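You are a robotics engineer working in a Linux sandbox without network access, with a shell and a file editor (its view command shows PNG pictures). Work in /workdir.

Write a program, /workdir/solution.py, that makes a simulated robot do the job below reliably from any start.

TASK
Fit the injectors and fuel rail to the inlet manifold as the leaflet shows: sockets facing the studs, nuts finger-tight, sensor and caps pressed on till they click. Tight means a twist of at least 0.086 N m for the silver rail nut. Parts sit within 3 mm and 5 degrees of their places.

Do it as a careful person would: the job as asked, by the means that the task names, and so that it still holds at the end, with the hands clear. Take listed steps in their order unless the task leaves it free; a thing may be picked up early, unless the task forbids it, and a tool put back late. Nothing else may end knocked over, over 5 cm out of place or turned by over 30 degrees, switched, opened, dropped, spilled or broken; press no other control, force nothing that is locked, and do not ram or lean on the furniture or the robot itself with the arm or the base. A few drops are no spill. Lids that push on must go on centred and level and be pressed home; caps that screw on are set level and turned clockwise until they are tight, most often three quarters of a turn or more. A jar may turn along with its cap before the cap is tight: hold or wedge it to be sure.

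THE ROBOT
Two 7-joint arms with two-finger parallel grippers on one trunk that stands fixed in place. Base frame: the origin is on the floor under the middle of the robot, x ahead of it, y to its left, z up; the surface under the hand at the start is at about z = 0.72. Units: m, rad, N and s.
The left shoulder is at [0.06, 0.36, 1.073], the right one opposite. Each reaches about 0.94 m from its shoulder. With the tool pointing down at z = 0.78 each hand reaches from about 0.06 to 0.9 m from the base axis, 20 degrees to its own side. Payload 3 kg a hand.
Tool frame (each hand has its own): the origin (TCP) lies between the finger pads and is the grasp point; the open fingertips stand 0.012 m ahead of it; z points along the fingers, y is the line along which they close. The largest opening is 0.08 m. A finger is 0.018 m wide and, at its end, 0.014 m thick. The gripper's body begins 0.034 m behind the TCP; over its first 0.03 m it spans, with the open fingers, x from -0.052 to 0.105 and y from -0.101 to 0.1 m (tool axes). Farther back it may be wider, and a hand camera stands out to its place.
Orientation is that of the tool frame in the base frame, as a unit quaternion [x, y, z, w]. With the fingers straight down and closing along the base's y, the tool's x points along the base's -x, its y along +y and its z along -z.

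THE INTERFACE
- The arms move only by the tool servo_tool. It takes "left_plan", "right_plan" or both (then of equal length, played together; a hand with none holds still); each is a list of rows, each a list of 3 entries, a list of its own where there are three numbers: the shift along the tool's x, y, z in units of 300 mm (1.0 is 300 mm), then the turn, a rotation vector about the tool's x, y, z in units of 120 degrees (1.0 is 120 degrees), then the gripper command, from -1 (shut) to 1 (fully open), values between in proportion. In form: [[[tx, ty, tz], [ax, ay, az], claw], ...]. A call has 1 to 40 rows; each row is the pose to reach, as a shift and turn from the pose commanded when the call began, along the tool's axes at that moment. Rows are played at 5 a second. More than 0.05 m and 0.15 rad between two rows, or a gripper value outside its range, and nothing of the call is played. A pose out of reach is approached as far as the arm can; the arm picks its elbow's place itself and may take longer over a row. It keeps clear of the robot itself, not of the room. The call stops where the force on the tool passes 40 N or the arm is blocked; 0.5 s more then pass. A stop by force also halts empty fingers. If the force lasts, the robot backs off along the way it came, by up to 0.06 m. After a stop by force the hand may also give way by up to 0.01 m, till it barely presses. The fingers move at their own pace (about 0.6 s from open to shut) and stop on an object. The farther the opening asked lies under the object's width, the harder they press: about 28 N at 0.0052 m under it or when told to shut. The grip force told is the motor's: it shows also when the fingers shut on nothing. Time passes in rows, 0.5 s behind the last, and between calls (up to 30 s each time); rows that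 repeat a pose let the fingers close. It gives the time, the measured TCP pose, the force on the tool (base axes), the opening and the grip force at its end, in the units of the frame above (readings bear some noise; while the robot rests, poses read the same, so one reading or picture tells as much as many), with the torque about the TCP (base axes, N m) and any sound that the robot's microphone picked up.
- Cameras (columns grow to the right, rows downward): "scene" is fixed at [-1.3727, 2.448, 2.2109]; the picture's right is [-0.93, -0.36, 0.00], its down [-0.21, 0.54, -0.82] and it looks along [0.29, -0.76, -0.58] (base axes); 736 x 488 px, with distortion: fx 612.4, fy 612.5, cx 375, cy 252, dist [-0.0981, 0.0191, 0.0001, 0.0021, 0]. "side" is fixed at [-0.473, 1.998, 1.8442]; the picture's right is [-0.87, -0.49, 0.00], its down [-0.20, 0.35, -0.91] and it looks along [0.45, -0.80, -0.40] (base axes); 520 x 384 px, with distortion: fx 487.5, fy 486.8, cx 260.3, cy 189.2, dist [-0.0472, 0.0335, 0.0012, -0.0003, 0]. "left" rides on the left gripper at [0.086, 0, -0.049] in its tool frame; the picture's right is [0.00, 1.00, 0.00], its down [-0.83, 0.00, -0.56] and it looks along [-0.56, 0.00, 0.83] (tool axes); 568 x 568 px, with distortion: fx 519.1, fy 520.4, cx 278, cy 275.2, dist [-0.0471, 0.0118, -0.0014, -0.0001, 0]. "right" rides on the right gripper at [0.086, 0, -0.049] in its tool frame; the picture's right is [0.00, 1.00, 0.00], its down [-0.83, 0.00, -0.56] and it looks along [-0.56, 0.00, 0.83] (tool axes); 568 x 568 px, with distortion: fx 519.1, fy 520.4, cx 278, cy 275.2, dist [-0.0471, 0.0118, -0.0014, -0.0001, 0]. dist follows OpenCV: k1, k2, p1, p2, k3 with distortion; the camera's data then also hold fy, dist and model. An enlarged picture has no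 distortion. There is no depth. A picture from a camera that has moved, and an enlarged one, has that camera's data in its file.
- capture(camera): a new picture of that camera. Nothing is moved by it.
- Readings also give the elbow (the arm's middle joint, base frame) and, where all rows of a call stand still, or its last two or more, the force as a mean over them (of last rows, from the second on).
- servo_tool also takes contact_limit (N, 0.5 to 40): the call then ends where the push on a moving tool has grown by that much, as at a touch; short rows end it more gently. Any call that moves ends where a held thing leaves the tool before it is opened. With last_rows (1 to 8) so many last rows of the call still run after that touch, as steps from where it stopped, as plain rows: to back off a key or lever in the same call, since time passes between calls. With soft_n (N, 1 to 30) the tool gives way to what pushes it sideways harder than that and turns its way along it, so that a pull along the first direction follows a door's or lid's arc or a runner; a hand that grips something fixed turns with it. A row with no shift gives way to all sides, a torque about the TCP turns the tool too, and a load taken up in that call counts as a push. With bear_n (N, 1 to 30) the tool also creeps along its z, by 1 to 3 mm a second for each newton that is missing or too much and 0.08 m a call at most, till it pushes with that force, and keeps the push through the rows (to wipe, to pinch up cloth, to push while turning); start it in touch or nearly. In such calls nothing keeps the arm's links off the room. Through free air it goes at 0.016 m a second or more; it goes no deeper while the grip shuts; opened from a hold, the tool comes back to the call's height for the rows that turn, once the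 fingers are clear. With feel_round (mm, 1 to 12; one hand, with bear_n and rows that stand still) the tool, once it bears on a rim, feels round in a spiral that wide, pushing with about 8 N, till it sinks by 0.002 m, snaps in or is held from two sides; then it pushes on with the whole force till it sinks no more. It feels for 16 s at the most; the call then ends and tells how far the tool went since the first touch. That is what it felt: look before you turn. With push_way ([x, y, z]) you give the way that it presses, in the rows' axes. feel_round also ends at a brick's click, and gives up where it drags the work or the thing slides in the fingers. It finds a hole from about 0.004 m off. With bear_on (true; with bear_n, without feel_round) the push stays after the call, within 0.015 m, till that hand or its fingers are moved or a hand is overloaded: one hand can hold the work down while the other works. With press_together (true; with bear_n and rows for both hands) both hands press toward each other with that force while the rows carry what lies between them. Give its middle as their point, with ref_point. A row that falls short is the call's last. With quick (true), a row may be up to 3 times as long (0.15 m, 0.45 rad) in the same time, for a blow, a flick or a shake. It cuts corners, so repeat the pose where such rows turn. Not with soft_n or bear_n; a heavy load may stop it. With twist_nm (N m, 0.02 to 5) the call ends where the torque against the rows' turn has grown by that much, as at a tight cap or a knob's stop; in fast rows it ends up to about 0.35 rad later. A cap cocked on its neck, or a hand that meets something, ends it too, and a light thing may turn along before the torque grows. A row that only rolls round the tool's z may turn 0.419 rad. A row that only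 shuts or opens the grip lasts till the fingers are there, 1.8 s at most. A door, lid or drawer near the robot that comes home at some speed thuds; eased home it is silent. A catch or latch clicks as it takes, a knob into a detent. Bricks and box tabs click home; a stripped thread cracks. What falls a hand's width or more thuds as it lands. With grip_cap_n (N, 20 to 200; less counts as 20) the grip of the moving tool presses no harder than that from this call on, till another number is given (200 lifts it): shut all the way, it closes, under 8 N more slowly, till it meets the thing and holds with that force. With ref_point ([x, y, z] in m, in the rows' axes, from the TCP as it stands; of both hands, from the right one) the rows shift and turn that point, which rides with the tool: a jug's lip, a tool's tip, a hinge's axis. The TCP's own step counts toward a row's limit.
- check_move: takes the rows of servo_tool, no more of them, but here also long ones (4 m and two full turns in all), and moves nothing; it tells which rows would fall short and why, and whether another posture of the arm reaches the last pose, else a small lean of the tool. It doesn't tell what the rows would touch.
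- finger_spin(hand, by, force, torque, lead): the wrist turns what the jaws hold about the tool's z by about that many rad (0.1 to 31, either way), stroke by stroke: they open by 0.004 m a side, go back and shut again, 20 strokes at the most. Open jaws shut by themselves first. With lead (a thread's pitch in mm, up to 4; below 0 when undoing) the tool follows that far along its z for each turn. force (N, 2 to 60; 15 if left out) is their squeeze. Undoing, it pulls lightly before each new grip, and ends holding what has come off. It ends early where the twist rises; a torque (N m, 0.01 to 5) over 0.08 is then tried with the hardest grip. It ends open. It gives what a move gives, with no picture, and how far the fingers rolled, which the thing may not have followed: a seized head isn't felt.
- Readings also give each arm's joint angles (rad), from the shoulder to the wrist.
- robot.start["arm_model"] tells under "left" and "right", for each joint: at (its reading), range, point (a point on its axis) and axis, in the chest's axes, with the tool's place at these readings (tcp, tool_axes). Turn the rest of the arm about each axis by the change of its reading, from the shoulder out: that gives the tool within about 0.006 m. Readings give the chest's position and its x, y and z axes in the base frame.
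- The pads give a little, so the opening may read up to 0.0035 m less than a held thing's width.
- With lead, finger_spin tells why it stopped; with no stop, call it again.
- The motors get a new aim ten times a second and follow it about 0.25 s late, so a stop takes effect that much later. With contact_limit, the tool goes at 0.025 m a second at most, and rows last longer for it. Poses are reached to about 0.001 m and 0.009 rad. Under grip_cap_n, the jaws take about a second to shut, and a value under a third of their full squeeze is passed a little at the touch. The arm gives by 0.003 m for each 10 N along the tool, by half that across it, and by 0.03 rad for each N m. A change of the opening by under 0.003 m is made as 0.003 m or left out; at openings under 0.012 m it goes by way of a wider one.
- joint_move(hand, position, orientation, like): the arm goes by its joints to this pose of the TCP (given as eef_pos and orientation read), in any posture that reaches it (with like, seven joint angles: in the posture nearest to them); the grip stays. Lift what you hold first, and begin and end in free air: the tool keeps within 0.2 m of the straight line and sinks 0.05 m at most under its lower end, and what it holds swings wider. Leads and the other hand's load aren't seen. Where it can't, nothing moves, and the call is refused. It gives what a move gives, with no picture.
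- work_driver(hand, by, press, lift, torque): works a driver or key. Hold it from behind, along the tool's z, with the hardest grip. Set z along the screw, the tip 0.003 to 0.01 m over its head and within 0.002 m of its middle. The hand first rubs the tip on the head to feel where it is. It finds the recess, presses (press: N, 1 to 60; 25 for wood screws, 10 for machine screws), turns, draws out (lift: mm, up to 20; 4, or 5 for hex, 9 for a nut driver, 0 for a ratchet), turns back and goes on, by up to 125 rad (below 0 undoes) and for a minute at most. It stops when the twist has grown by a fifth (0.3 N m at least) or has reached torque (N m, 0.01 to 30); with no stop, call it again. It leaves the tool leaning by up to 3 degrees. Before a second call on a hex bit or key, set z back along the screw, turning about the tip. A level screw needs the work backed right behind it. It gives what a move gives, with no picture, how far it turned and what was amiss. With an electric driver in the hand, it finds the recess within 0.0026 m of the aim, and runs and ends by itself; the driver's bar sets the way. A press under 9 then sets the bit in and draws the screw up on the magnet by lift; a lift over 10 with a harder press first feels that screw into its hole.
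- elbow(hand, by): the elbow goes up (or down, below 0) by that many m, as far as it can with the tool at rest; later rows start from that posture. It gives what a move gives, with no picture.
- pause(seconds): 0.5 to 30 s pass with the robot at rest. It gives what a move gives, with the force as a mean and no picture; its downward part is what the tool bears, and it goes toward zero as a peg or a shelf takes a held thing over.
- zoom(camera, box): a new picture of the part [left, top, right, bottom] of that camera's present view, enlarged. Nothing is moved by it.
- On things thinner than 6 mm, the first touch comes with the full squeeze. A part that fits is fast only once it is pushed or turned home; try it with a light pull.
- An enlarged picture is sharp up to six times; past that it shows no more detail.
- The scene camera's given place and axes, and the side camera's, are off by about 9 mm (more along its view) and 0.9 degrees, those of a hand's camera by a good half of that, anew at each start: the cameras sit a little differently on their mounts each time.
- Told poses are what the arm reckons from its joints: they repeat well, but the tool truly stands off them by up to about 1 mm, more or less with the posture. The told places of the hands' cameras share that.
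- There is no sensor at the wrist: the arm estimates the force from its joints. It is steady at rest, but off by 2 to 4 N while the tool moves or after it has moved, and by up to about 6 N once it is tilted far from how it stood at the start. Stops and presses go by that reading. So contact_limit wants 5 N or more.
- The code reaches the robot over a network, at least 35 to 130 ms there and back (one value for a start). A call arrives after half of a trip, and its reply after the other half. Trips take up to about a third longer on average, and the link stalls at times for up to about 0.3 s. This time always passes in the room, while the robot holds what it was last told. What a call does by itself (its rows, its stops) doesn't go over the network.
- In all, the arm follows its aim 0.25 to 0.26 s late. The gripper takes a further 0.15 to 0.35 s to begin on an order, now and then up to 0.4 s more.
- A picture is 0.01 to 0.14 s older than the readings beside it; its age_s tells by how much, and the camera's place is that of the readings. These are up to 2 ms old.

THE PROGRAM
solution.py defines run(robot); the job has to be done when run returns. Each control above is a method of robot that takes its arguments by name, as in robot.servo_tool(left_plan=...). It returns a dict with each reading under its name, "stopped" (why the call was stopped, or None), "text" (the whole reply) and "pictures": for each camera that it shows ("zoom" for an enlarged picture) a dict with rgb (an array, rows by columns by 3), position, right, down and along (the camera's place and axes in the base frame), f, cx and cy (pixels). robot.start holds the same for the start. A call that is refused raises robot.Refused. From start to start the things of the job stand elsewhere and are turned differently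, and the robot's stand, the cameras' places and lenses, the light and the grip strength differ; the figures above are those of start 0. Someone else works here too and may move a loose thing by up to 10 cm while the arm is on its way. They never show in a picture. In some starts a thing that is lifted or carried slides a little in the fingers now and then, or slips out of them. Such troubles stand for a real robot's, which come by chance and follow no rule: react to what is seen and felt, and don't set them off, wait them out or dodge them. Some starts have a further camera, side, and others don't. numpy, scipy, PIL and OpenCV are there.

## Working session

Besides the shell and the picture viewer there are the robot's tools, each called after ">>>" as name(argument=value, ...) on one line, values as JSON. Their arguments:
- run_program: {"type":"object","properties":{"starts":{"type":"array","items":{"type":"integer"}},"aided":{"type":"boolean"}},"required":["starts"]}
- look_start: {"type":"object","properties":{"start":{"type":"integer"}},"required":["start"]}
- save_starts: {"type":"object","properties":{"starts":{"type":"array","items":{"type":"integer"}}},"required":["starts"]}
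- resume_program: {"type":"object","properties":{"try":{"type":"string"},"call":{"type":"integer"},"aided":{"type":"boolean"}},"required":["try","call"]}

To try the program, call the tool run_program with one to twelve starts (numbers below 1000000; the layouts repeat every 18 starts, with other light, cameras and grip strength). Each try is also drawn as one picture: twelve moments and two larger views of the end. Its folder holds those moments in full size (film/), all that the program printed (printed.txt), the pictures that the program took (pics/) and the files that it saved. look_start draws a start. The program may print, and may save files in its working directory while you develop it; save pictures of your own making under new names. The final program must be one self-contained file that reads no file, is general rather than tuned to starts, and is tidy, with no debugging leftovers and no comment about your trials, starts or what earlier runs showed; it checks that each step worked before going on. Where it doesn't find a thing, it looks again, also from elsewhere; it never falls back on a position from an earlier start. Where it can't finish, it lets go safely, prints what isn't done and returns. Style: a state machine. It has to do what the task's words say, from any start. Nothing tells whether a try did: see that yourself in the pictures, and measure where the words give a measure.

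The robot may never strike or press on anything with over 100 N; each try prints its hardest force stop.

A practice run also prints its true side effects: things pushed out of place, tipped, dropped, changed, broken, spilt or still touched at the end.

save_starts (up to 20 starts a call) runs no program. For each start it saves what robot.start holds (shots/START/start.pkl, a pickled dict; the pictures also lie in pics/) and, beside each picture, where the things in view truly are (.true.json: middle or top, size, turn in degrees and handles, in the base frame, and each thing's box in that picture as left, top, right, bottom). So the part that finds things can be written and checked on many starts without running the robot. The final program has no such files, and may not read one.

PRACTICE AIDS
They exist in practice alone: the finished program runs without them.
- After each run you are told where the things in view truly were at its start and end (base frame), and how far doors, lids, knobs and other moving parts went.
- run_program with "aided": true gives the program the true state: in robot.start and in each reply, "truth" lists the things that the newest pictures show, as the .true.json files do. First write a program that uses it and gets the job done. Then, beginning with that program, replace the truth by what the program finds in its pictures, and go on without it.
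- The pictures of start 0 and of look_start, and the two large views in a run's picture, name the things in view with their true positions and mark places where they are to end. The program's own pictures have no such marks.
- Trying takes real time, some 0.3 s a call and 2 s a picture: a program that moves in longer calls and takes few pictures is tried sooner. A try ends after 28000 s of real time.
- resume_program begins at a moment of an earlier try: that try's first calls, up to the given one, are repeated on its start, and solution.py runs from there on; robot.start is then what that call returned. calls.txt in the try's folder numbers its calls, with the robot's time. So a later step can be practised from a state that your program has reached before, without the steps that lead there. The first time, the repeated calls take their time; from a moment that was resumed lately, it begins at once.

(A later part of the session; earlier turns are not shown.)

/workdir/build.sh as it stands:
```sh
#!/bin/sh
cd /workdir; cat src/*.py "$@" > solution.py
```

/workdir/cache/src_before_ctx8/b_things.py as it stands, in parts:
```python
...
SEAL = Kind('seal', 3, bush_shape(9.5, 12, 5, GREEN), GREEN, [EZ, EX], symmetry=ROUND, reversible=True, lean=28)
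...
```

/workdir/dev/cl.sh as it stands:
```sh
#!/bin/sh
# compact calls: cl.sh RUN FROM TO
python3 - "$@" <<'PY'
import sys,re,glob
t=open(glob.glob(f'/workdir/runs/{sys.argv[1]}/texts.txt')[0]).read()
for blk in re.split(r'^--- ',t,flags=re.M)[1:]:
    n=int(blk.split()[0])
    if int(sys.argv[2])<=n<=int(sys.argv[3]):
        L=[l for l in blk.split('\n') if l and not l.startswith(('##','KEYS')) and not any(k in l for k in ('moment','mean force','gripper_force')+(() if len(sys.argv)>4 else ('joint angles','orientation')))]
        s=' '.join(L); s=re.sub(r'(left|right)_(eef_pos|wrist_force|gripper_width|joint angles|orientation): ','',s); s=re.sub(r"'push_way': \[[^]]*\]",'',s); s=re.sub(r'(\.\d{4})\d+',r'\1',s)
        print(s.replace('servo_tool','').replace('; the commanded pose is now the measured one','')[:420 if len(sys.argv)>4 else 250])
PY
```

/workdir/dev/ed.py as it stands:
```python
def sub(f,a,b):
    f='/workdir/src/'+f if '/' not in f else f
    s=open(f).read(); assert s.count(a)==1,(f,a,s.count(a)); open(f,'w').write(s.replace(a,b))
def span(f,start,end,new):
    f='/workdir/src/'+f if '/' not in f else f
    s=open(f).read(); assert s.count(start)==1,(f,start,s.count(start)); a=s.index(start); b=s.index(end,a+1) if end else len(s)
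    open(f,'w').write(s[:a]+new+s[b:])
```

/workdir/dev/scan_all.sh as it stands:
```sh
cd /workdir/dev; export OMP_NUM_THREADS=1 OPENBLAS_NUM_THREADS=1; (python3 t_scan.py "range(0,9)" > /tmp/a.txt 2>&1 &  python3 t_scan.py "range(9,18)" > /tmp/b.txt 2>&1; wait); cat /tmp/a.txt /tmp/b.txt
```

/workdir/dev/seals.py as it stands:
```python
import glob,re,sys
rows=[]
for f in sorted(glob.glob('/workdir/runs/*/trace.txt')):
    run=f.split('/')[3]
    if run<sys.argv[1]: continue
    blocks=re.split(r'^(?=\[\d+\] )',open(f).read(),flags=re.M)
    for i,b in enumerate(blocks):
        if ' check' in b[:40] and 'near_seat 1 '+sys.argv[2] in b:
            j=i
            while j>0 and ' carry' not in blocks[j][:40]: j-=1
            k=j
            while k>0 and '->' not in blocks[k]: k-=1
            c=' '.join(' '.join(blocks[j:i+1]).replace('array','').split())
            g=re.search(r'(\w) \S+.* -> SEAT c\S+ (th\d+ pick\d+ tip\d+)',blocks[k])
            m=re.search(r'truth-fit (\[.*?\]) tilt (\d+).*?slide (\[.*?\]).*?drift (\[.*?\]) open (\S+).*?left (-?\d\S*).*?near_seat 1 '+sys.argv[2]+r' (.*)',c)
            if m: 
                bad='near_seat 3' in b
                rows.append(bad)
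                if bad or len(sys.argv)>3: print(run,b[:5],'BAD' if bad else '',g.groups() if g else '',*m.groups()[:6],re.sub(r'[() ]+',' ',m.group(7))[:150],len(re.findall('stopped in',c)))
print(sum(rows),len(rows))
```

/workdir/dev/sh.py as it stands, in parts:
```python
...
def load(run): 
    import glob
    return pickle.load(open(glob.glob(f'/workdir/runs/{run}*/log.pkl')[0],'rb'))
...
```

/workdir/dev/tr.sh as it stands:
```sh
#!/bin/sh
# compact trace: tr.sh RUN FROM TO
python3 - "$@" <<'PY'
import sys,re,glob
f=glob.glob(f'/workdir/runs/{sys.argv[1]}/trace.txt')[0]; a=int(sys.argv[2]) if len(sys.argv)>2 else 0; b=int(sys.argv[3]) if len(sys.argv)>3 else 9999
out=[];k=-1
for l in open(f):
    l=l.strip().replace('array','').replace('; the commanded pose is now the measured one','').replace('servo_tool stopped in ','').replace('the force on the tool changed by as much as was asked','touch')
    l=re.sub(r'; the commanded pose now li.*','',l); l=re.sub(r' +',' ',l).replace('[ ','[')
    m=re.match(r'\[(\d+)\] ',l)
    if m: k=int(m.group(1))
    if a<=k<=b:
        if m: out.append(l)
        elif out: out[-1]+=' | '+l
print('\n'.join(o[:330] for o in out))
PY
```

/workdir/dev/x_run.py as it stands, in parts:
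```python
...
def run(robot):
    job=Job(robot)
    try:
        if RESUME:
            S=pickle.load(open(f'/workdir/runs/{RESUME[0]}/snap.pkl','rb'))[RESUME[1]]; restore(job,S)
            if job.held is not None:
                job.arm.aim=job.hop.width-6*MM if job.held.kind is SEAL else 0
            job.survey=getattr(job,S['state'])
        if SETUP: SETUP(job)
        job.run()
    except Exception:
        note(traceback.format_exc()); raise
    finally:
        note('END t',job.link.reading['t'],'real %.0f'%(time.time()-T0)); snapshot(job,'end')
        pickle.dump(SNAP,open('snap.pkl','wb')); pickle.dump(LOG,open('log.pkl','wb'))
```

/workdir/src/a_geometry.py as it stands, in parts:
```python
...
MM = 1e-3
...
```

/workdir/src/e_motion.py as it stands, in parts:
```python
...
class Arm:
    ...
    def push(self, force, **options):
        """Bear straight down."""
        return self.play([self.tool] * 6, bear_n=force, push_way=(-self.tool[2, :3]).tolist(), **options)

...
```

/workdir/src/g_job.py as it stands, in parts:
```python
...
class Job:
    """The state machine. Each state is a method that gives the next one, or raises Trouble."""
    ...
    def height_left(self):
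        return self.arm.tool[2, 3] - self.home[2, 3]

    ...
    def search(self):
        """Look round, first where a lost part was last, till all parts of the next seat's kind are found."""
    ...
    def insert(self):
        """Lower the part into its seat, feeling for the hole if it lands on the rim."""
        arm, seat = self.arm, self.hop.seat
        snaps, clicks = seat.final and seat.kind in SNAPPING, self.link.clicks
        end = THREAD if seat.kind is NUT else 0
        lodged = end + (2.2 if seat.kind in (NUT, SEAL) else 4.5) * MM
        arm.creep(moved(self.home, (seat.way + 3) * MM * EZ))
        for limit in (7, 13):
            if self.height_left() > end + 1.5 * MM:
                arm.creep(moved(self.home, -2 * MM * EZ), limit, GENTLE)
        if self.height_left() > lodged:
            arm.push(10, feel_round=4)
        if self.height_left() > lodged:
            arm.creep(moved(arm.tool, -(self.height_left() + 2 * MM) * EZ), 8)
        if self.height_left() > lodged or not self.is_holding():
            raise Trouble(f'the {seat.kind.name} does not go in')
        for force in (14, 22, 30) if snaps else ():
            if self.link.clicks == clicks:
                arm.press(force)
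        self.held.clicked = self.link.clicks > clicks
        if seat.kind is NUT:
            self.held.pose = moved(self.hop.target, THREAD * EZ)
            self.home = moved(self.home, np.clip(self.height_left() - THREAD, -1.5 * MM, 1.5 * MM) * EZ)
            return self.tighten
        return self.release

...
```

```bash
cd /workdir && python3 dev/seals.py 019 seal all | python3 -c "
import sys,re
for l in sys.stdin:
    m=re.search(r'\) \[(.*?)\] \d+ \[.*?\] \[.*?\] \S+ (\S+)',l)
    if m:
        t=[float(x) for x in m.group(1).split()]
        print('B' if 'BAD' in l else 'g','%.1f'%(t[0]**2+t[1]**2)**.5,'%.1f'%(float(m.group(2))+t[2]),m.group(2),l.split()[-1],end=' | ')
"; echo; dev/tr.sh 022_start78 11 15 | cut -c1-200; dev/cl.sh 022_start78 61 67; dev/cl.sh 022_start80 61 68;  dev/cl.sh 022_start86 62 68
```

```text
g 0.2 0.7 0.7 1 | g 0.4 -0.1 -0.1 1 | g 1.0 0.0 0.4 1 | g 1.6 -0.4 0.2 0 | g 0.6 0.4 0.4 0 | g 0.6 0.6 0.6 1 | B 0.9 1.1 1.9 1 | g 0.8 0.0 0.3 1 | g 1.8 -1.0 -0.0 0 | g 1.5 0.0 0.7 1 | g 1.0 -0.7 0.3 1 | g 0.3 0.2 0.1 0 | g 0.9 -0.6 0.1 1 | B 0.8 1.5 0.9 1 | B 1.1 0.8 1.9 1 | B 1.1 1.1 1.9 1 | g 2.1 0.3 0.3 1 | g 1.3 0.0 1.0 1 | g 0.2 0.0 0.4 1 | g 1.6 0.0 -0.2 0 | g 0.7 -0.9 -1.5 0 | g 0.5 0.5 0.2 1 | g 0.3 -1.0 -0.3 0 | g 0.3 0.6 0.7 1 | g 0.5 1.0 -0.9 0 | g 1.5 0.5 -0.0 0 | g 0.9 0.6 -0.0 1 | g 0.4 0.3 0.3 1 | g 0.2 -0.6 -0.5 1 | g 0.2 1.2 0.5 1 | g 0.9 0.1 0.3 0 | g 0.1 -0.4 -0.2 1 | g 1.1 0.2 -0.1 0 | g 0.4 -0.4 -0.2 0 | g 0.4 0.7 -0.0 1 | g 1.2 -0.1 0.2 2 | g 0.4 -0.7 -0.2 1 | g 0.4 -0.3 0.5 1 | g 1.1 -0.4 0.6 1 | g 0.9 -0.9 -0.1 1 | g 1.0 -0.5 -0.1 1 | g 1.3 0.9 1.2 0 | g 0.5 0.5 1.4 0 | g 0.3 -0.6 -0.1 1 | g 0.3 -1.3 -0.3 1 | g 0.9 0.5 0.1 1 | g 0.6 0.8 0.4 1 | g 1.3 0.5 0.7 1 | g 1.2 0.1 0.1 1 | g 0.8 0.2 -0.1 1 | g 0.4 -1.0 0.2 1 | g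 0.7 -0.1 -0.1 0 | g 0.3 -0.4 0.2 1 | g 1.6 0.9 0.1 1 | g 1.3 0.3 0.2 1 | g 0.4 0.4 0.1 0 | g 0.7 0.9 -0.2 1 | g 1.4 -1.2 -0.2 1 | g 2.1 -1.3 -0.4 1 | g 0.2 0.0 -0.0 1 | g 1.8 -0.3 -0.5 0 | g 0.7 0.2 0.1 0 | g 0.4 0.1 -0.2 0 | g 0.6 -0.6 0.2 1 | g 0.3 0.9 0.5 1 | g 1.2 -0.5 -0.5 1 | g 0.4 -0.4 -0.1 1 | g 0.2 1.2 1.2 1 | g 0.3 0.7 -0.2 0 | g 1.1 -0.4 -0.2 0 | g 1.2 -0.1 -0.5 1 | g 0.8 0.7 0.6 1 | g 0.4 -0.3 -0.2 0 | g 0.5 -0.1 -0.1 1 | g 0.3 -0.2 -0.1 0 | g 0.4 0.7 0.4 0 | g 0.3 0.2 0.2 0 | g 0.4 2.2 0.6 1 | B 1.3 3.1 2.2 1 | g 1.2 0.8 0.0 1 | g 1.1 2.1 0.5 1 | g 1.1 -0.8 0.1 1 | g 0.4 0.2 0.6 0 | g 1.1 -0.3 -0.2 0 | g 0.5 0.0 0.1 0 | B 1.6 0.3 0.1 1 | B 0.8 1.3 1.9 1 | g 1.3 0.3 0.3 0 | g 0.7 -0.4 0.3 0 | g 1.0 0.4 -0.0 1 | g 1.1 0.5 -0.2 1 | g 0.7 0.2 0.7 1 | g 0.2 0.1 0.0 0 | g 0.7 0.3 -0.4 0 | g 0.5 0.5 0.0 1 | g 1.3 -0.3 -0.2 0 | g 0.9 2.0 2.1 1 | g 1.2 0.2 0.5 1 | g 0.8 0.5 0.1 1 | B 1.5 3.2 1.6 1 | g 1.4 0.5 0.0 0 | g 1.0 0.5 0.5 1 | g 0.9 0.1 0.7 1 | g 1.2 -1.9 0.4 1 | g 0.5 -0.1 -0.2 0 | g 1.3 -0.1 -0.1 0 | g 0.6 1.0 0.4 0 | g 0.4 0.0 0.3 0 | 
[11] t97 c54 p20 pick
[12] t105 c59 p20 carry | in_hand truth-guess [1.3 0.5 2.3] truth-fit [1.3 -0.3 0.9] tilt 3 fit 0 yaw -52.0 | slide [0. -0.7 1.4] [0.3 0. 0.1] drift [-0.3 0.2 -0.6] open 15.7
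[13] t108 c61 p21 insert | 63 row 4 (left hand): touch | left 2.2
[14] t112 c64 p21 release
[15] t116 c67 p21 check | near_seat 1 seal (([1.3, 0.1, 1.5]), ([0.8, -17. , 8.5])) | near_seat 3 seal (([1.3, 0.5, 1.7]), ([-2.2, -17.5, 25. ]))
61 carry zoom {'camera': 'left', 'box': [61.3854, 124.5060, 504.8793, 568.0]} 1.25 times; it has an f, cx and cy of its own
62 insert  {'left_plan': 3, 'contact_limit': 8} t: 110.1 [0.6283, 0.0807, 0.8] [-0.3, -0.2, 2.2] 0.0157
63 insert  {'left_plan': 4, 'contact_limit': 7} t: 111.5 [0.6283, 0.0802, 0.796] [0.0, 0.2, 0.5] 0.0157 stopped in row 4 (left hand): the force on the tool changed by as much as was asked; the commanded pose now lies on the row's line, as far along a
64 insert  {'left_plan': 2, 'contact_limit': 13} t: 112.5 [0.6281, 0.0802, 0.7949] [-4.2, 2.1, 8.2] 0.0157
65 release  {'left_plan': 1} t: 113.9 [0.6281, 0.0803, 0.7949] [-0.4, -0.3, 0.3] 0.0255
66 release  {'left_plan': 2} t: 114.8 [0.6278, 0.0802, 0.8057] [0.9, -0.1, 0.4] 0.0255
67 release  {'left_plan': 3} t: 116.0 [0.6276, 0.0807, 0.8514] [0.4, 0.5, 1.4] 0.0255
61 pick  {'left_plan': 9, 'contact_limit': 15} t: 125.4 [0.5385, 0.2508, 0.7797] [0.3, -0.3, 0.5] 0.0158
62 carry  {'left_plan': 12} t: 131.1 [0.5777, 0.0812, 0.8147] [-0.1, -2.1, -0.3] 0.0158
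63 carry zoom {'camera': 'left', 'box': [75.2167, 129.7121, 513.5045, 568.0]} 1.27 times; it has an f, cx and cy of its own
64 insert  {'left_plan': 3, 'contact_limit': 8} t: 135.8 [0.5775, 0.0809, 0.8019] [0.2, -2.2, -0.1] 0.0158
65 insert  {'left_plan': 3, 'contact_limit': 7} t: 137.7 [0.5775, 0.0791, 0.7951] [0.3, -3.9, -0.3] 0.0158 stopped in row 3 (left hand): the force on the tool changed by as much as was asked; the commanded pose now lies on the row's line, as far alon
66 release  {'left_plan': 1} t: 138.9 [0.5774, 0.0802, 0.7953] [0.1, -1.2, -1.1] 0.0257
67 release  {'left_plan': 2} t: 140.1 [0.5777, 0.0803, 0.81] [1.2, -1.1, -2.4] 0.0257
68 release  {'left_plan': 3} t: 141.6 [0.5771, 0.0799, 0.8548] [0.3, 0.5, -0.9] 0.0257
62 insert  {'left_plan': 3, 'contact_limit': 8} t: 142.2 [0.6275, 0.13, 0.8021] [-0.4, -0.3, 0.0] 0.0152
63 insert  {'left_plan': 3, 'contact_limit': 7} t: 143.9 [0.6267, 0.1296, 0.7979] [0.0, -0.2, -1.0] 0.0152 stopped in row 3 (left hand): the force on the tool changed by as much as was asked; the commanded pose now lies on the row's line, as far alon
64 insert  {'left_plan': 2, 'contact_limit': 13} t: 145.2 [0.6276, 0.1294, 0.797] [-0.3, 0.6, 6.7] 0.0152
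65 release  {'left_plan': 1} t: 147.0 [0.6277, 0.1294, 0.797] [1.3, -0.4, -0.1] 0.026
66 release  {'left_plan': 2} t: 148.3 [0.6273, 0.1298, 0.8079] [-0.3, -0.1, -0.4] 0.026
67 release  {'left_plan': 3} t: 149.8 [0.6269, 0.1298, 0.8532] [0.1, -0.2, -1.6] 0.026
68 check zoom {'camera': 'left', 'box': [147.3675, 145.1266, 440.1667, 437.9257]} 1.92 times; it has an f, cx and cy of its own
```

```bash
cd /workdir && cat > /tmp/e.py <<'EOF'
import sys; sys.path.insert(0,'/workdir/dev')
from ed import *
sub('g_job.py','''        if self.height_left() > lodged:
            arm.push(10, feel_round=4)
''','''        if self.height_left() > (1.3 * MM if seat.kind is SEAL else lodged):
            arm.push(10, feel_round=4)
''')
EOF
python3 /tmp/e.py; cat > /tmp/r.py <<'EOF'
RESUME=('022_start86',13)
def SETUP(job):
    job.finish0=job.finish
    c=job.choose
    def choose():
        if job.seats[1].part is not None: return None
        return c()
    job.choose=choose
EOF
dev/tr.sh 022_start86 12 16 | cut -c1-60; grep -n "^\s*6[0-3]\b" runs/022_start86/calls.txt | cut -c1-120
```

```text
[12] t121 c54 p21 pick
[13] t132 c59 p21 carry | in_hand truth-guess [-0.8 0.9 1.5]
[14] t140 c61 p22 insert | 63 row 3 (left hand): touch | lef
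[15] t145 c64 p22 release
[16] t150 c67 p22 check | near_seat 1 seal (([-0.9, -0.1, 2.
60:60 139.7 s servo_tool
61:61 140.4 s zoom
62:62 142.2 s servo_tool
63:63 143.9 s servo_tool
```

```bash
cd /workdir && sed -i 's/,13)/,14)/' /tmp/r.py && ./build.sh dev/x_run.py /tmp/r.py
```

```text
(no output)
```

>>> resume_program(try="022_start86", call=60, aided=true)

```text
start 86: the program crashed; ended at 140 s after 0 calls; force stops 0; side effects: fr seal0 is still touched; picture: runs/023_start86/film.png
truly, at the start (base frame, m): injector seal middle [0.449, 0.33, 0.726], turned 163.0 degrees; fuel injector middle [0.667, 0.285, 0.728], turned -84.0 degrees; fuel injector middle [0.493, 0.261, 0.728], turned 82.0 degrees; injector seal middle [0.885, 0.451, 0.726], turned -50.0 degrees; fuel injector middle [0.487, 0.095, 0.728], turned 40.0 degrees; rail spacer middle [0.634, -0.091, 0.735], turned -41.0 degrees; rail spacer middle [0.765, 0.056, 0.735], turned -114.0 degrees; fuel rail middle [0.755, -0.198, 0.74], turned 108.0 degrees; silver rail nut middle [0.521, -0.325, 0.725], turned -66.0 degrees; silver rail nut middle [0.66, -0.329, 0.725], turned 151.0 degrees; air sensor middle [0.807, 0.552, 0.731], turned -34.0 degrees; yellow vacuum cap middle [0.422, 0.102, 0.728], turned -16.0 degrees
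truly, at the end (base frame, m): injector seal middle [0.627, 0.131, 0.802], turned -109.0 degrees; fuel injector middle [0.667, 0.285, 0.728], turned -84.0 degrees; fuel injector middle [0.493, 0.261, 0.728], turned 82.0 degrees; injector seal middle [0.885, 0.451, 0.726], turned -50.0 degrees; fuel injector middle [0.487, 0.095, 0.728], turned 40.0 degrees; rail spacer middle [0.634, -0.091, 0.735], turned -41.0 degrees; rail spacer middle [0.765, 0.056, 0.735], turned -114.0 degrees; fuel rail middle [0.755, -0.198, 0.74], turned 108.0 degrees; silver rail nut middle [0.521, -0.325, 0.725], turned -66.0 degrees; silver rail nut middle [0.66, -0.329, 0.725], turned 151.0 degrees; air sensor middle [0.807, 0.552, 0.731], turned -34.0 degrees; yellow vacuum cap middle [0.422, 0.102, 0.728], turned -16.0 degrees; leaflet middle [0.908, 0.167, 0.853], turned -92.0 degrees
Traceback (most recent call last):
  File "solution.py", line 2465, in run
    job=Job(robot)
  File "solution.py", line 1921, in __init__
    self.link = Link(robot)
                ~~~~^^^^^^^
  File "solution.py", line 1535, in __init__
    picture = robot.start['pictures']['left']
              ~~~~~~~~~~~~~~~~~~~~~~~^^^^^^^^
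KeyError: 'left'
```

```bash
cd /workdir && python3 - <<'EOF'
import sys; sys.path.insert(0,'/workdir/dev')
from ed import *
sub('/workdir/dev/x_run.py','''    job=Job(robot)
    try:''','''    if RESUME:
        S0=pickle.load(open('/workdir/shots/0/start.pkl','rb'))
        robot.start['pictures']=S0['pictures']; robot.start.setdefault('arm_model',S0['arm_model'])
    job=Job(robot)
    try:''')
EOF
./build.sh dev/x_run.py /tmp/r.py
```

```text
(no output)
```

>>> resume_program(try="022_start86", call=60, aided=true)

```text
start 86: the program ran to its end; ended at 198 s after 28 calls; force stops 0; side effects: none; picture: runs/024_start86/film.png
truly, at the start (base frame, m): injector seal middle [0.449, 0.33, 0.726], turned 163.0 degrees; fuel injector middle [0.667, 0.285, 0.728], turned -84.0 degrees; fuel injector middle [0.493, 0.261, 0.728], turned 82.0 degrees; injector seal middle [0.885, 0.451, 0.726], turned -50.0 degrees; fuel injector middle [0.487, 0.095, 0.728], turned 40.0 degrees; rail spacer middle [0.634, -0.091, 0.735], turned -41.0 degrees; rail spacer middle [0.765, 0.056, 0.735], turned -114.0 degrees; fuel rail middle [0.755, -0.198, 0.74], turned 108.0 degrees; silver rail nut middle [0.521, -0.325, 0.725], turned -66.0 degrees; silver rail nut middle [0.66, -0.329, 0.725], turned 151.0 degrees; air sensor middle [0.807, 0.552, 0.731], turned -34.0 degrees; yellow vacuum cap middle [0.422, 0.102, 0.728], turned -16.0 degrees
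truly, at the end (base frame, m): injector seal middle [0.628, 0.13, 0.782], turned 67.0 degrees; fuel injector middle [0.667, 0.285, 0.728], turned -84.0 degrees; injector seal middle [0.627, 0.052, 0.782], turned -30.0 degrees; fuel injector middle [0.493, 0.261, 0.728], turned 82.0 degrees; fuel injector middle [0.487, 0.095, 0.728], turned 40.0 degrees; fuel rail middle [0.755, -0.198, 0.74], turned 108.0 degrees; air sensor middle [0.807, 0.552, 0.731], turned -34.0 degrees; yellow vacuum cap middle [0.422, 0.102, 0.728], turned -16.0 degrees; leaflet middle [0.908, 0.167, 0.853], turned -92.0 degrees
The seal is not home yet
```

```bash
cd /workdir && dev/tr.sh 024_start86 | cut -c1-250; dev/cl.sh 024_start86 1 8
```

```text
[0] t140 c0 p0 insert | 2 row 4 (left hand): touch | 4 row 6 (left hand): it sank and bears again, or is held from two sides; the commanded pose is now th | left 0.6
[1] t153 c4 p0 release
[2] t156 c7 p0 check | near_seat 1 seal (([-1.5, -0. , 1.8]), ([-0.1, 25. , -1.1])) | near_seat 3 seal (([-1.9, -0. , 3. ]), ([0.6, 25.8, 1.7]))
[3] t164 c12 p3 choose | r seal at [-2 -1 65] -> SEAT c6.6 th12 pick14 tip7 w19+14
[4] t164 c12 p3 approach | refit (([-0.1, -0.1, 0.2]), '6 deg', 'sharp 0.44') | r seal at [-2 -1 65] -> SEAT c7.0 th12 pick14 tip7 w19+14
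[5] t174 c15 p4 pick
[6] t182 c20 p4 carry | in_hand truth-guess [-0.7 0.4 0.5] truth-fit [-0.8 0.8 -1.1] tilt 1 fit 0 yaw 67.0 | slide [0.2 -0.4 1.6] [0.1 0.5 -0.1] drift [-0.1 -0.5 0.8] open 15.2
[7] t191 c22 p5 insert | left 0.6
[8] t194 c24 p5 release
[9] t198 c27 p5 check | near_seat 1 seal (([-0.2, -0.3, 0.3]), ([-0.1, -0.3, -0. ])) | END t 197.7 real 57
1 insert  {'left_plan': 3, 'contact_limit': 8} t: 140.9 [0.6267, 0.1301, 0.8025] [0.4, -1.0, 0.4] 0.0152
2 insert  {'left_plan': 4, 'contact_limit': 7} t: 142.6 [0.627, 0.1294, 0.7973] [-0.3, -0.6, -0.6] 0.0152 stopped in row 4 (left hand): the force on the tool changed by as much as was asked; the commanded pose now lies on the row's line, as far along
3 insert  {'left_plan': 2, 'contact_limit': 13} t: 143.6 [0.6273, 0.1293, 0.7971] [-2.2, 0.4, 5.3] 0.0152
4 insert  {'left_plan': 6, 'bear_n': 10, , 'feel_round': 4} t: 152.6 [0.6279, 0.1294, 0.796] [1.6, 0.9, -0.2] 0.0152 the left tool went since the first touch: [0.0004, 0.0, -0.0012] stopped in row 6 (left hand): it sank and bears again, or is held fr
5 release  {'left_plan': 1} t: 153.8 [0.6279, 0.1294, 0.7959] [0.6, 0.5, -0.4] 0.0262
6 release  {'left_plan': 2} t: 154.8 [0.6278, 0.1298, 0.8107] [-1.3, 0.2, -1.1] 0.0262
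7 release  {'left_plan': 3} t: 156.1 [0.6268, 0.1293, 0.856] [0.3, -0.9, -0.6] 0.0262
8 check zoom {'camera': 'left', 'box': [149.8478, 137.9741, 439.0731, 427.1994]} 1.95 times; it has an f, cx and cy of its own
```

```bash
cd /workdir && cat > /tmp/e.py <<'EOF'
import sys; sys.path.insert(0,'/workdir/dev')
from ed import *
sub('g_job.py','''        if self.height_left() > (1.3 * MM if seat.kind is SEAL else lodged):
''','''        if self.height_left() > lodged:
''')
EOF
python3 /tmp/e.py; ./build.sh dev/x_run.py; ./py dev/t_plan.py "[0,11]" q | tail -12
```

```text
fuel rail 563 0.4; injector 5046 1.8; seal 351 0.0; red cap 510 0.0; yellow cap 510 0.1; air sensor 1864 0.2; spacer 296 0.0; rail nut 724 0.1; 
== start 0 [0.63 0.13]
  injector [-96.  94.   9.] 3.6s l spot[0.54 0.35] c18.6 th90 pick2 tip77 m5 yaw131 | l holder(35, 215) c6.9 th80 pick11 tip55 m14 yaw150 | l SEAT c1.2 th0 pick0 tip47 m14 yaw0
  injector [ 48. 158.   9.] 3.2s l spot[0.46 0.39] c15.7 th90 pick11 tip56 m14 yaw-94 | l holder(35, 215) c7.7 th80 pick11 tip55 m14 yaw150 | l SEAT c1.1 th0 pick0 tip53 m14 yaw0
  rail nut [ 182. -206.    7.] 0.6s r spot[ 0.54 -0.09] c7.5 th24 pick24 tip6 m14 yaw-45 | l SEAT c1.7 th0 pick0 tip3 m14 yaw15
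  air sens [149. 359.  11.] 4.9s l spot[0.54 0.46] c14.0 th80 pick10 tip18 m14 yaw90 | l holder(35, 405) c8.7 th63 pick27 tip24 m14 yaw120 | l SEAT c2.9 th0 pick0 tip18 m14 yaw-180
== start 11 [0.58 0.13]
  injector [25. 55. 40.] 0.5s NONE
  no injector
  rail nut [-93.  29.   7.] 0.6s r spot[0.42 0.15] c7.4 th24 pick24 tip6 m14 yaw-0 | r SEAT c1.6 th0 pick0 tip3 m14 yaw0
```

>>> run_program(starts=[90,91,92,93,94,95,96,97], aided=true)

```text
start 90: the program ran to its end; ended at 1133 s after 425 calls; force stops 0; side effects: none; picture: runs/025_start90/film.png
truly, at the start (base frame, m): injector seal middle [0.521, 0.003, 0.726], turned 56.0 degrees; fuel injector middle [0.542, 0.215, 0.728], turned -161.0 degrees; injector seal middle [0.612, 0.563, 0.726], turned 165.0 degrees; fuel injector middle [0.663, 0.281, 0.728], turned 92.0 degrees; injector seal middle [0.423, 0.3, 0.726], turned 91.0 degrees; fuel injector middle [0.474, 0.226, 0.728], turned 131.0 degrees; rail spacer middle [0.522, -0.167, 0.735], turned 5.0 degrees; rail spacer middle [0.481, -0.231, 0.735], turned -103.0 degrees; fuel rail middle [0.627, -0.32, 0.74], turned -6.0 degrees; silver rail nut middle [0.601, -0.237, 0.725], turned -116.0 degrees; silver rail nut middle [0.809, -0.075, 0.725], turned 62.0 degrees; air sensor middle [0.768, 0.495, 0.731], turned 157.0 degrees; yellow vacuum cap middle [0.651, -0.14, 0.728], turned -18.0 degrees; red valve cap middle [0.782, 0.242, 0.728], turned -90.0 degrees
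truly, at the end (base frame, m): injector seal middle [0.628, 0.052, 0.782], turned 33.0 degrees; fuel injector middle [0.621, 0.052, 0.804], turned -90.0 degrees; injector seal middle [0.628, 0.13, 0.782], turned 163.0 degrees; fuel injector middle [0.622, 0.13, 0.804], turned -90.0 degrees; injector seal middle [0.628, 0.209, 0.782], turned 104.0 degrees; fuel injector middle [0.621, 0.208, 0.804], turned -89.0 degrees; rail spacer middle [0.588, 0.091, 0.843], turned -3.0 degrees; rail spacer middle [0.587, 0.169, 0.843], turned -104.0 degrees; fuel rail middle [0.608, 0.141, 0.854], turned -90.0 degrees; silver rail nut middle [0.588, 0.091, 0.868], turned -120.0 degrees; silver rail nut middle [0.588, 0.169, 0.868], turned -15.0 degrees; air sensor middle [0.696, 0.19, 0.802], turned -90.0 degrees; yellow vacuum cap middle [0.703, 0.07, 0.801], turned -54.0 degrees; red valve cap middle [0.628, 0.042, 0.871], turned -101.0 degrees
The seal is not home yet
The job is done.

start 91: the program ran to its end; ended at 1069 s after 400 calls; force stops 0; side effects: none; picture: runs/025_start91/film.png
truly, at the start (base frame, m): injector seal middle [0.734, 0.302, 0.726], turned 134.0 degrees; fuel injector middle [0.478, 0.269, 0.728], turned -31.0 degrees; injector seal middle [0.769, 0.23, 0.726], turned 174.0 degrees; fuel injector middle [0.732, 0.143, 0.728], turned 41.0 degrees; fuel injector middle [0.409, 0.107, 0.728], turned -75.0 degrees; rail spacer middle [0.54, -0.415, 0.735], turned -35.0 degrees; fuel rail middle [0.673, -0.227, 0.74], turned 131.0 degrees; silver rail nut middle [0.537, -0.35, 0.725], turned 153.0 degrees; yellow vacuum cap middle [0.609, -0.431, 0.728], turned -168.0 degrees
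truly, at the end (base frame, m): injector seal middle [0.578, -0.098, 0.782], turned 100.0 degrees; fuel injector middle [0.571, 0.058, 0.804], turned -90.0 degrees; injector seal middle [0.578, 0.058, 0.782], turned -171.0 degrees; fuel injector middle [0.571, -0.098, 0.804], turned -90.0 degrees; fuel injector middle [0.571, -0.02, 0.804], turned -89.0 degrees; fuel rail middle [0.558, -0.008, 0.854], turned -90.0 degrees; air sensor middle [0.646, 0.04, 0.802], turned -90.0 degrees
The job is done.

start 92: the program ran to its end; ended at 1034 s after 408 calls; force stops 0; side effects: none; picture: runs/025_start92/film.png
truly, at the start (base frame, m): injector seal middle [0.768, 0.545, 0.726], turned -72.0 degrees; fuel injector middle [0.78, 0.466, 0.728], turned 173.0 degrees; injector seal middle [0.86, 0.291, 0.726], turned 86.0 degrees; fuel injector middle [0.554, 0.274, 0.728], turned -58.0 degrees; injector seal middle [0.822, 0.4, 0.726], turned 149.0 degrees; fuel injector middle [0.545, 0.17, 0.728], turned -33.0 degrees; rail spacer middle [0.562, 0.067, 0.735], turned 128.0 degrees; rail spacer middle [0.568, -0.012, 0.735], turned -4.0 degrees; fuel rail middle [0.779, -0.155, 0.74], turned -106.0 degrees; silver rail nut middle [0.751, -0.434, 0.725], turned -61.0 degrees; air sensor middle [0.614, 0.426, 0.731], turned 134.0 degrees; yellow vacuum cap middle [0.668, -0.285, 0.728], turned -54.0 degrees; red valve cap middle [0.657, 0.399, 0.728], turned 61.0 degrees
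truly, at the end (base frame, m): injector seal middle [0.678, 0.08, 0.782], turned -59.0 degrees; fuel injector middle [0.671, 0.002, 0.804], turned -90.0 degrees; injector seal middle [0.678, 0.158, 0.782], turned -5.0 degrees; fuel injector middle [0.671, 0.08, 0.804], turned -90.0 degrees; injector seal middle [0.678, 0.002, 0.782], turned 89.0 degrees; fuel injector middle [0.672, 0.158, 0.804], turned -90.0 degrees; rail spacer middle [0.638, 0.119, 0.843], turned 123.0 degrees; rail spacer middle [0.638, 0.041, 0.843], turned 6.0 degrees; fuel rail middle [0.658, 0.091, 0.854], turned -90.0 degrees; air sensor middle [0.746, 0.14, 0.802], turned -90.0 degrees; red valve cap middle [0.678, -0.008, 0.871], turned 53.0 degrees
Trouble in pick: the grip on the injector is wrong
Trouble in carry: stopped in row 13 (left hand): the held thing left the tool; the commanded pose is now the measured one
The job is done.

start 93: the program ran to its end; ended at 1028 s after 388 calls; force stops 0; side effects: none; picture: runs/025_start93/film.png
truly, at the start (base frame, m): fuel injector middle [0.451, 0.308, 0.728], turned -15.0 degrees; injector seal middle [0.674, 0.313, 0.726], turned 12.0 degrees; fuel injector middle [0.732, 0.321, 0.728], turned 33.0 degrees; injector seal middle [0.712, 0.42, 0.726], turned -113.0 degrees; fuel injector middle [0.465, 0.197, 0.728], turned -164.0 degrees; rail spacer middle [0.576, -0.161, 0.735], turned 30.0 degrees; rail spacer middle [0.724, 0.168, 0.735], turned -23.0 degrees; fuel rail middle [0.741, -0.119, 0.74], turned 94.0 degrees; silver rail nut middle [0.666, -0.195, 0.725], turned -78.0 degrees; silver rail nut middle [0.664, -0.093, 0.725], turned 61.0 degrees; air sensor middle [0.543, 0.278, 0.731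], turned 17.0 degrees; yellow vacuum cap middle [0.579, -0.279, 0.728], turned -20.0 degrees
truly, at the end (base frame, m): injector seal middle [0.578, 0.002, 0.782], turned -32.0 degrees; fuel injector middle [0.571, 0.08, 0.804], turned -90.0 degrees; injector seal middle [0.578, 0.08, 0.782], turned -102.0 degrees; fuel injector middle [0.572, 0.158, 0.804], turned -90.0 degrees; rail spacer middle [0.538, 0.119, 0.843], turned -24.0 degrees; fuel rail middle [0.559, 0.091, 0.854], turned -90.0 degrees; air sensor middle [0.646, 0.14, 0.802], turned -90.0 degrees
The job is done.

start 94: the program ran to its end; ended at 1138 s after 459 calls; force stops 0; side effects: none; picture: runs/025_start94/film.png
truly, at the start (base frame, m): injector seal middle [0.503, 0.64, 0.726], turned -172.0 degrees; fuel injector middle [0.361, 0.405, 0.728], turned -176.0 degrees; injector seal middle [0.504, 0.547, 0.726], turned -74.0 degrees; fuel injector middle [0.588, 0.335, 0.728], turned -90.0 degrees; injector seal middle [0.73, 0.463, 0.726], turned -143.0 degrees; fuel injector middle [0.435, 0.199, 0.728], turned 2.0 degrees; rail spacer middle [0.668, 0.016, 0.735], turned -82.0 degrees; rail spacer middle [0.473, -0.002, 0.735], turned 48.0 degrees; fuel rail middle [0.724, -0.177, 0.74], turned 75.0 degrees; silver rail nut middle [0.566, -0.085, 0.725], turned 177.0 degrees; silver rail nut middle [0.508, -0.166, 0.725], turned -168.0 degrees; air sensor middle [0.369, 0.288, 0.731], turned 157.0 degrees; yellow vacuum cap middle [0.608, -0.294, 0.728], turned -26.0 degrees; red valve cap middle [0.444, 0.543, 0.728], turned -14.0 degrees
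truly, at the end (base frame, m): fuel injector middle [0.571, 0.102, 0.804], turned -90.0 degrees; injector seal middle [0.578, 0.18, 0.782], turned -69.0 degrees; fuel injector middle [0.571, 0.18, 0.804], turned -90.0 degrees; injector seal middle [0.578, 0.102, 0.782], turned 124.0 degrees; fuel injector middle [0.572, 0.258, 0.804], turned -90.0 degrees; rail spacer middle [0.538, 0.22, 0.843], turned -66.0 degrees; rail spacer middle [0.538, 0.141, 0.843], turned 41.0 degrees; fuel rail middle [0.558, 0.191, 0.854], turned -90.0 degrees; silver rail nut middle [0.538, 0.141, 0.868], turned 165.0 degrees; silver rail nut middle [0.538, 0.219, 0.868], turned -150.0 degrees; air sensor middle [0.646, 0.24, 0.802], turned -90.0 degrees; yellow vacuum cap middle [0.653, 0.12, 0.801], turned -46.0 degrees; red valve cap middle [0.578, 0.092, 0.871], turned -12.0 degrees
Trouble in carry: stopped in row 4 (left hand): the held thing left the tool; the commanded pose is now the measured one
Trouble in pick: the injector has fallen back
Trouble in carry: stopped in row 33 (left hand): the held thing left the tool; the commanded pose is now the measured one
The job is done.

start 95: the program ran to its end; ended at 1023 s after 391 calls; force stops 0; side effects: none; picture: runs/025_start95/film.png
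truly, at the start (base frame, m): injector seal middle [0.828, 0.177, 0.726], turned 98.0 degrees; fuel injector middle [0.513, 0.403, 0.728], turned -137.0 degrees; injector seal middle [0.514, 0.284, 0.726], turned -176.0 degrees; fuel injector middle [0.898, 0.329, 0.728], turned 29.0 degrees; injector seal middle [0.593, 0.152, 0.726], turned 168.0 degrees; fuel injector middle [0.52, 0.064, 0.728], turned 13.0 degrees; rail spacer middle [0.763, -0.186, 0.735], turned -48.0 degrees; rail spacer middle [0.755, -0.247, 0.735], turned 109.0 degrees; fuel rail middle [0.692, -0.303, 0.74], turned -89.0 degrees; silver rail nut middle [0.828, -0.356, 0.725], turned -174.0 degrees; silver rail nut middle [0.598, -0.203, 0.725], turned -32.0 degrees; air sensor middle [0.627, 0.35, 0.731], turned 63.0 degrees; yellow vacuum cap middle [0.497, -0.267, 0.728], turned -165.0 degrees; red valve cap middle [0.655, 0.187, 0.728], turned -107.0 degrees
truly, at the end (base frame, m): injector seal middle [0.678, 0.058, 0.782], turned 120.0 degrees; fuel injector middle [0.671, 0.059, 0.804], turned -90.0 degrees; fuel injector middle [0.671, -0.097, 0.804], turned -91.0 degrees; injector seal middle [0.678, -0.098, 0.782], turned 178.0 degrees; fuel injector middle [0.671, -0.02, 0.804], turned -91.0 degrees; rail spacer middle [0.639, 0.02, 0.843], turned -48.0 degrees; rail spacer middle [0.639, -0.059, 0.843], turned 110.0 degrees; fuel rail middle [0.658, -0.008, 0.854], turned -90.0 degrees; silver rail nut middle [0.638, 0.019, 0.868], turned -180.0 degrees; silver rail nut middle [0.638, -0.059, 0.868], turned -44.0 degrees; air sensor middle [0.746, 0.04, 0.802], turned -90.0 degrees; yellow vacuum cap middle [0.753, -0.08, 0.801], turned 170.0 degrees; red valve cap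 middle [0.678, -0.107, 0.871], turned -112.0 degrees
The job is done.

start 96: the program ran to its end; ended at 1034 s after 393 calls; force stops 0; side effects: none; picture: runs/025_start96/film.png
truly, at the start (base frame, m): injector seal middle [0.612, 0.368, 0.726], turned -71.0 degrees; fuel injector middle [0.673, 0.473, 0.748], turned 165.0 degrees; injector seal middle [0.576, 0.291, 0.726], turned 41.0 degrees; fuel injector middle [0.406, 0.455, 0.728], turned -56.0 degrees; injector seal middle [0.572, 0.246, 0.726], turned -16.0 degrees; fuel injector middle [0.601, 0.607, 0.728], turned -74.0 degrees; rail spacer middle [0.444, 0.072, 0.735], turned -63.0 degrees; rail spacer middle [0.414, -0.227, 0.735], turned 146.0 degrees; fuel rail middle [0.646, -0.202, 0.74], turned -88.0 degrees; air sensor middle [0.587, 0.504, 0.731], turned -174.0 degrees; yellow vacuum cap middle [0.731, -0.111, 0.728], turned 169.0 degrees; red valve cap middle [0.391, 0.243, 0.728], turned 37.0 degrees
truly, at the end (base frame, m): injector seal middle [0.628, 0.08, 0.782], turned -72.0 degrees; fuel injector middle [0.621, 0.158, 0.804], turned -90.0 degrees; injector seal middle [0.628, 0.002, 0.782], turned -11.0 degrees; fuel injector middle [0.621, 0.002, 0.804], turned -90.0 degrees; injector seal middle [0.628, 0.158, 0.782], turned 57.0 degrees; fuel injector middle [0.622, 0.08, 0.804], turned -90.0 degrees; fuel rail middle [0.608, 0.091, 0.854], turned -90.0 degrees; air sensor middle [0.696, 0.14, 0.802], turned -90.0 degrees; yellow vacuum cap middle [0.703, 0.02, 0.801], turned 175.0 degrees
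Trouble in pick: the grip on the injector is wrong
The job is done.

start 97: the program ran to its end; ended at 1576 s after 609 calls; force stops 0; side effects: none; picture: runs/025_start97/film.png
truly, at the start (base frame, m): injector seal middle [0.452, 0.114, 0.726], turned -170.0 degrees; fuel injector middle [0.658, 0.191, 0.728], turned -81.0 degrees; injector seal middle [0.64, 0.522, 0.726], turned 14.0 degrees; fuel injector middle [0.553, 0.406, 0.728], turned 9.0 degrees; injector seal middle [0.506, 0.152, 0.726], turned -112.0 degrees; fuel injector middle [0.608, -0.092, 0.734], turned -57.0 degrees; rail spacer middle [0.555, 0.193, 0.735], turned -131.0 degrees; rail spacer middle [0.446, 0.055, 0.735], turned 11.0 degrees; fuel rail middle [0.6, -0.238, 0.74], turned 146.0 degrees; silver rail nut middle [0.759, -0.221, 0.725], turned -113.0 degrees; silver rail nut middle [0.652, -0.411, 0.725], turned 63.0 degrees; air sensor middle [0.742, 0.377, 0.731], turned 117.0 degrees; red valve cap middle [0.511, 0.384, 0.728], turned 130.0 degrees; leaflet middle [0.91, -0.032, 0.853], turned -87.0 degrees
truly, at the end (base frame, m): injector seal middle [0.628, -0.048, 0.782], turned -178.0 degrees; fuel injector middle [0.621, 0.03, 0.804], turned -89.0 degrees; injector seal middle [0.628, 0.108, 0.782], turned 27.0 degrees; fuel injector middle [0.621, -0.048, 0.804], turned -90.0 degrees; injector seal middle [0.628, 0.03, 0.782], turned -93.0 degrees; fuel injector middle [0.622, 0.108, 0.804], turned -88.0 degrees; rail spacer middle [0.588, 0.069, 0.843], turned -129.0 degrees; rail spacer middle [0.588, -0.009, 0.843], turned 16.0 degrees; fuel rail middle [0.608, 0.042, 0.854], turned -90.0 degrees; silver rail nut middle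 [0.478, 0.092, 0.725], turned 74.0 degrees; air sensor middle [0.742, 0.377, 0.731], turned 117.0 degrees; yellow vacuum cap middle [0.482, -0.016, 0.728], turned 114.0 degrees; red valve cap middle [0.511, 0.384, 0.728], turned 130.0 degrees
Trouble in pick: the injector has fallen back
Trouble in carry: stopped in row 4 (left hand): the held thing left the tool; the commanded pose is now the measured one
Trouble in carry: the injector has slipped out
Trouble in carry: stopped in row 16 (right hand): the held thing left the tool; the commanded pose is now the measured one
Not done: 1 x rail nut, 1 x red cap, 1 x yellow cap, 1 x air sensor
```

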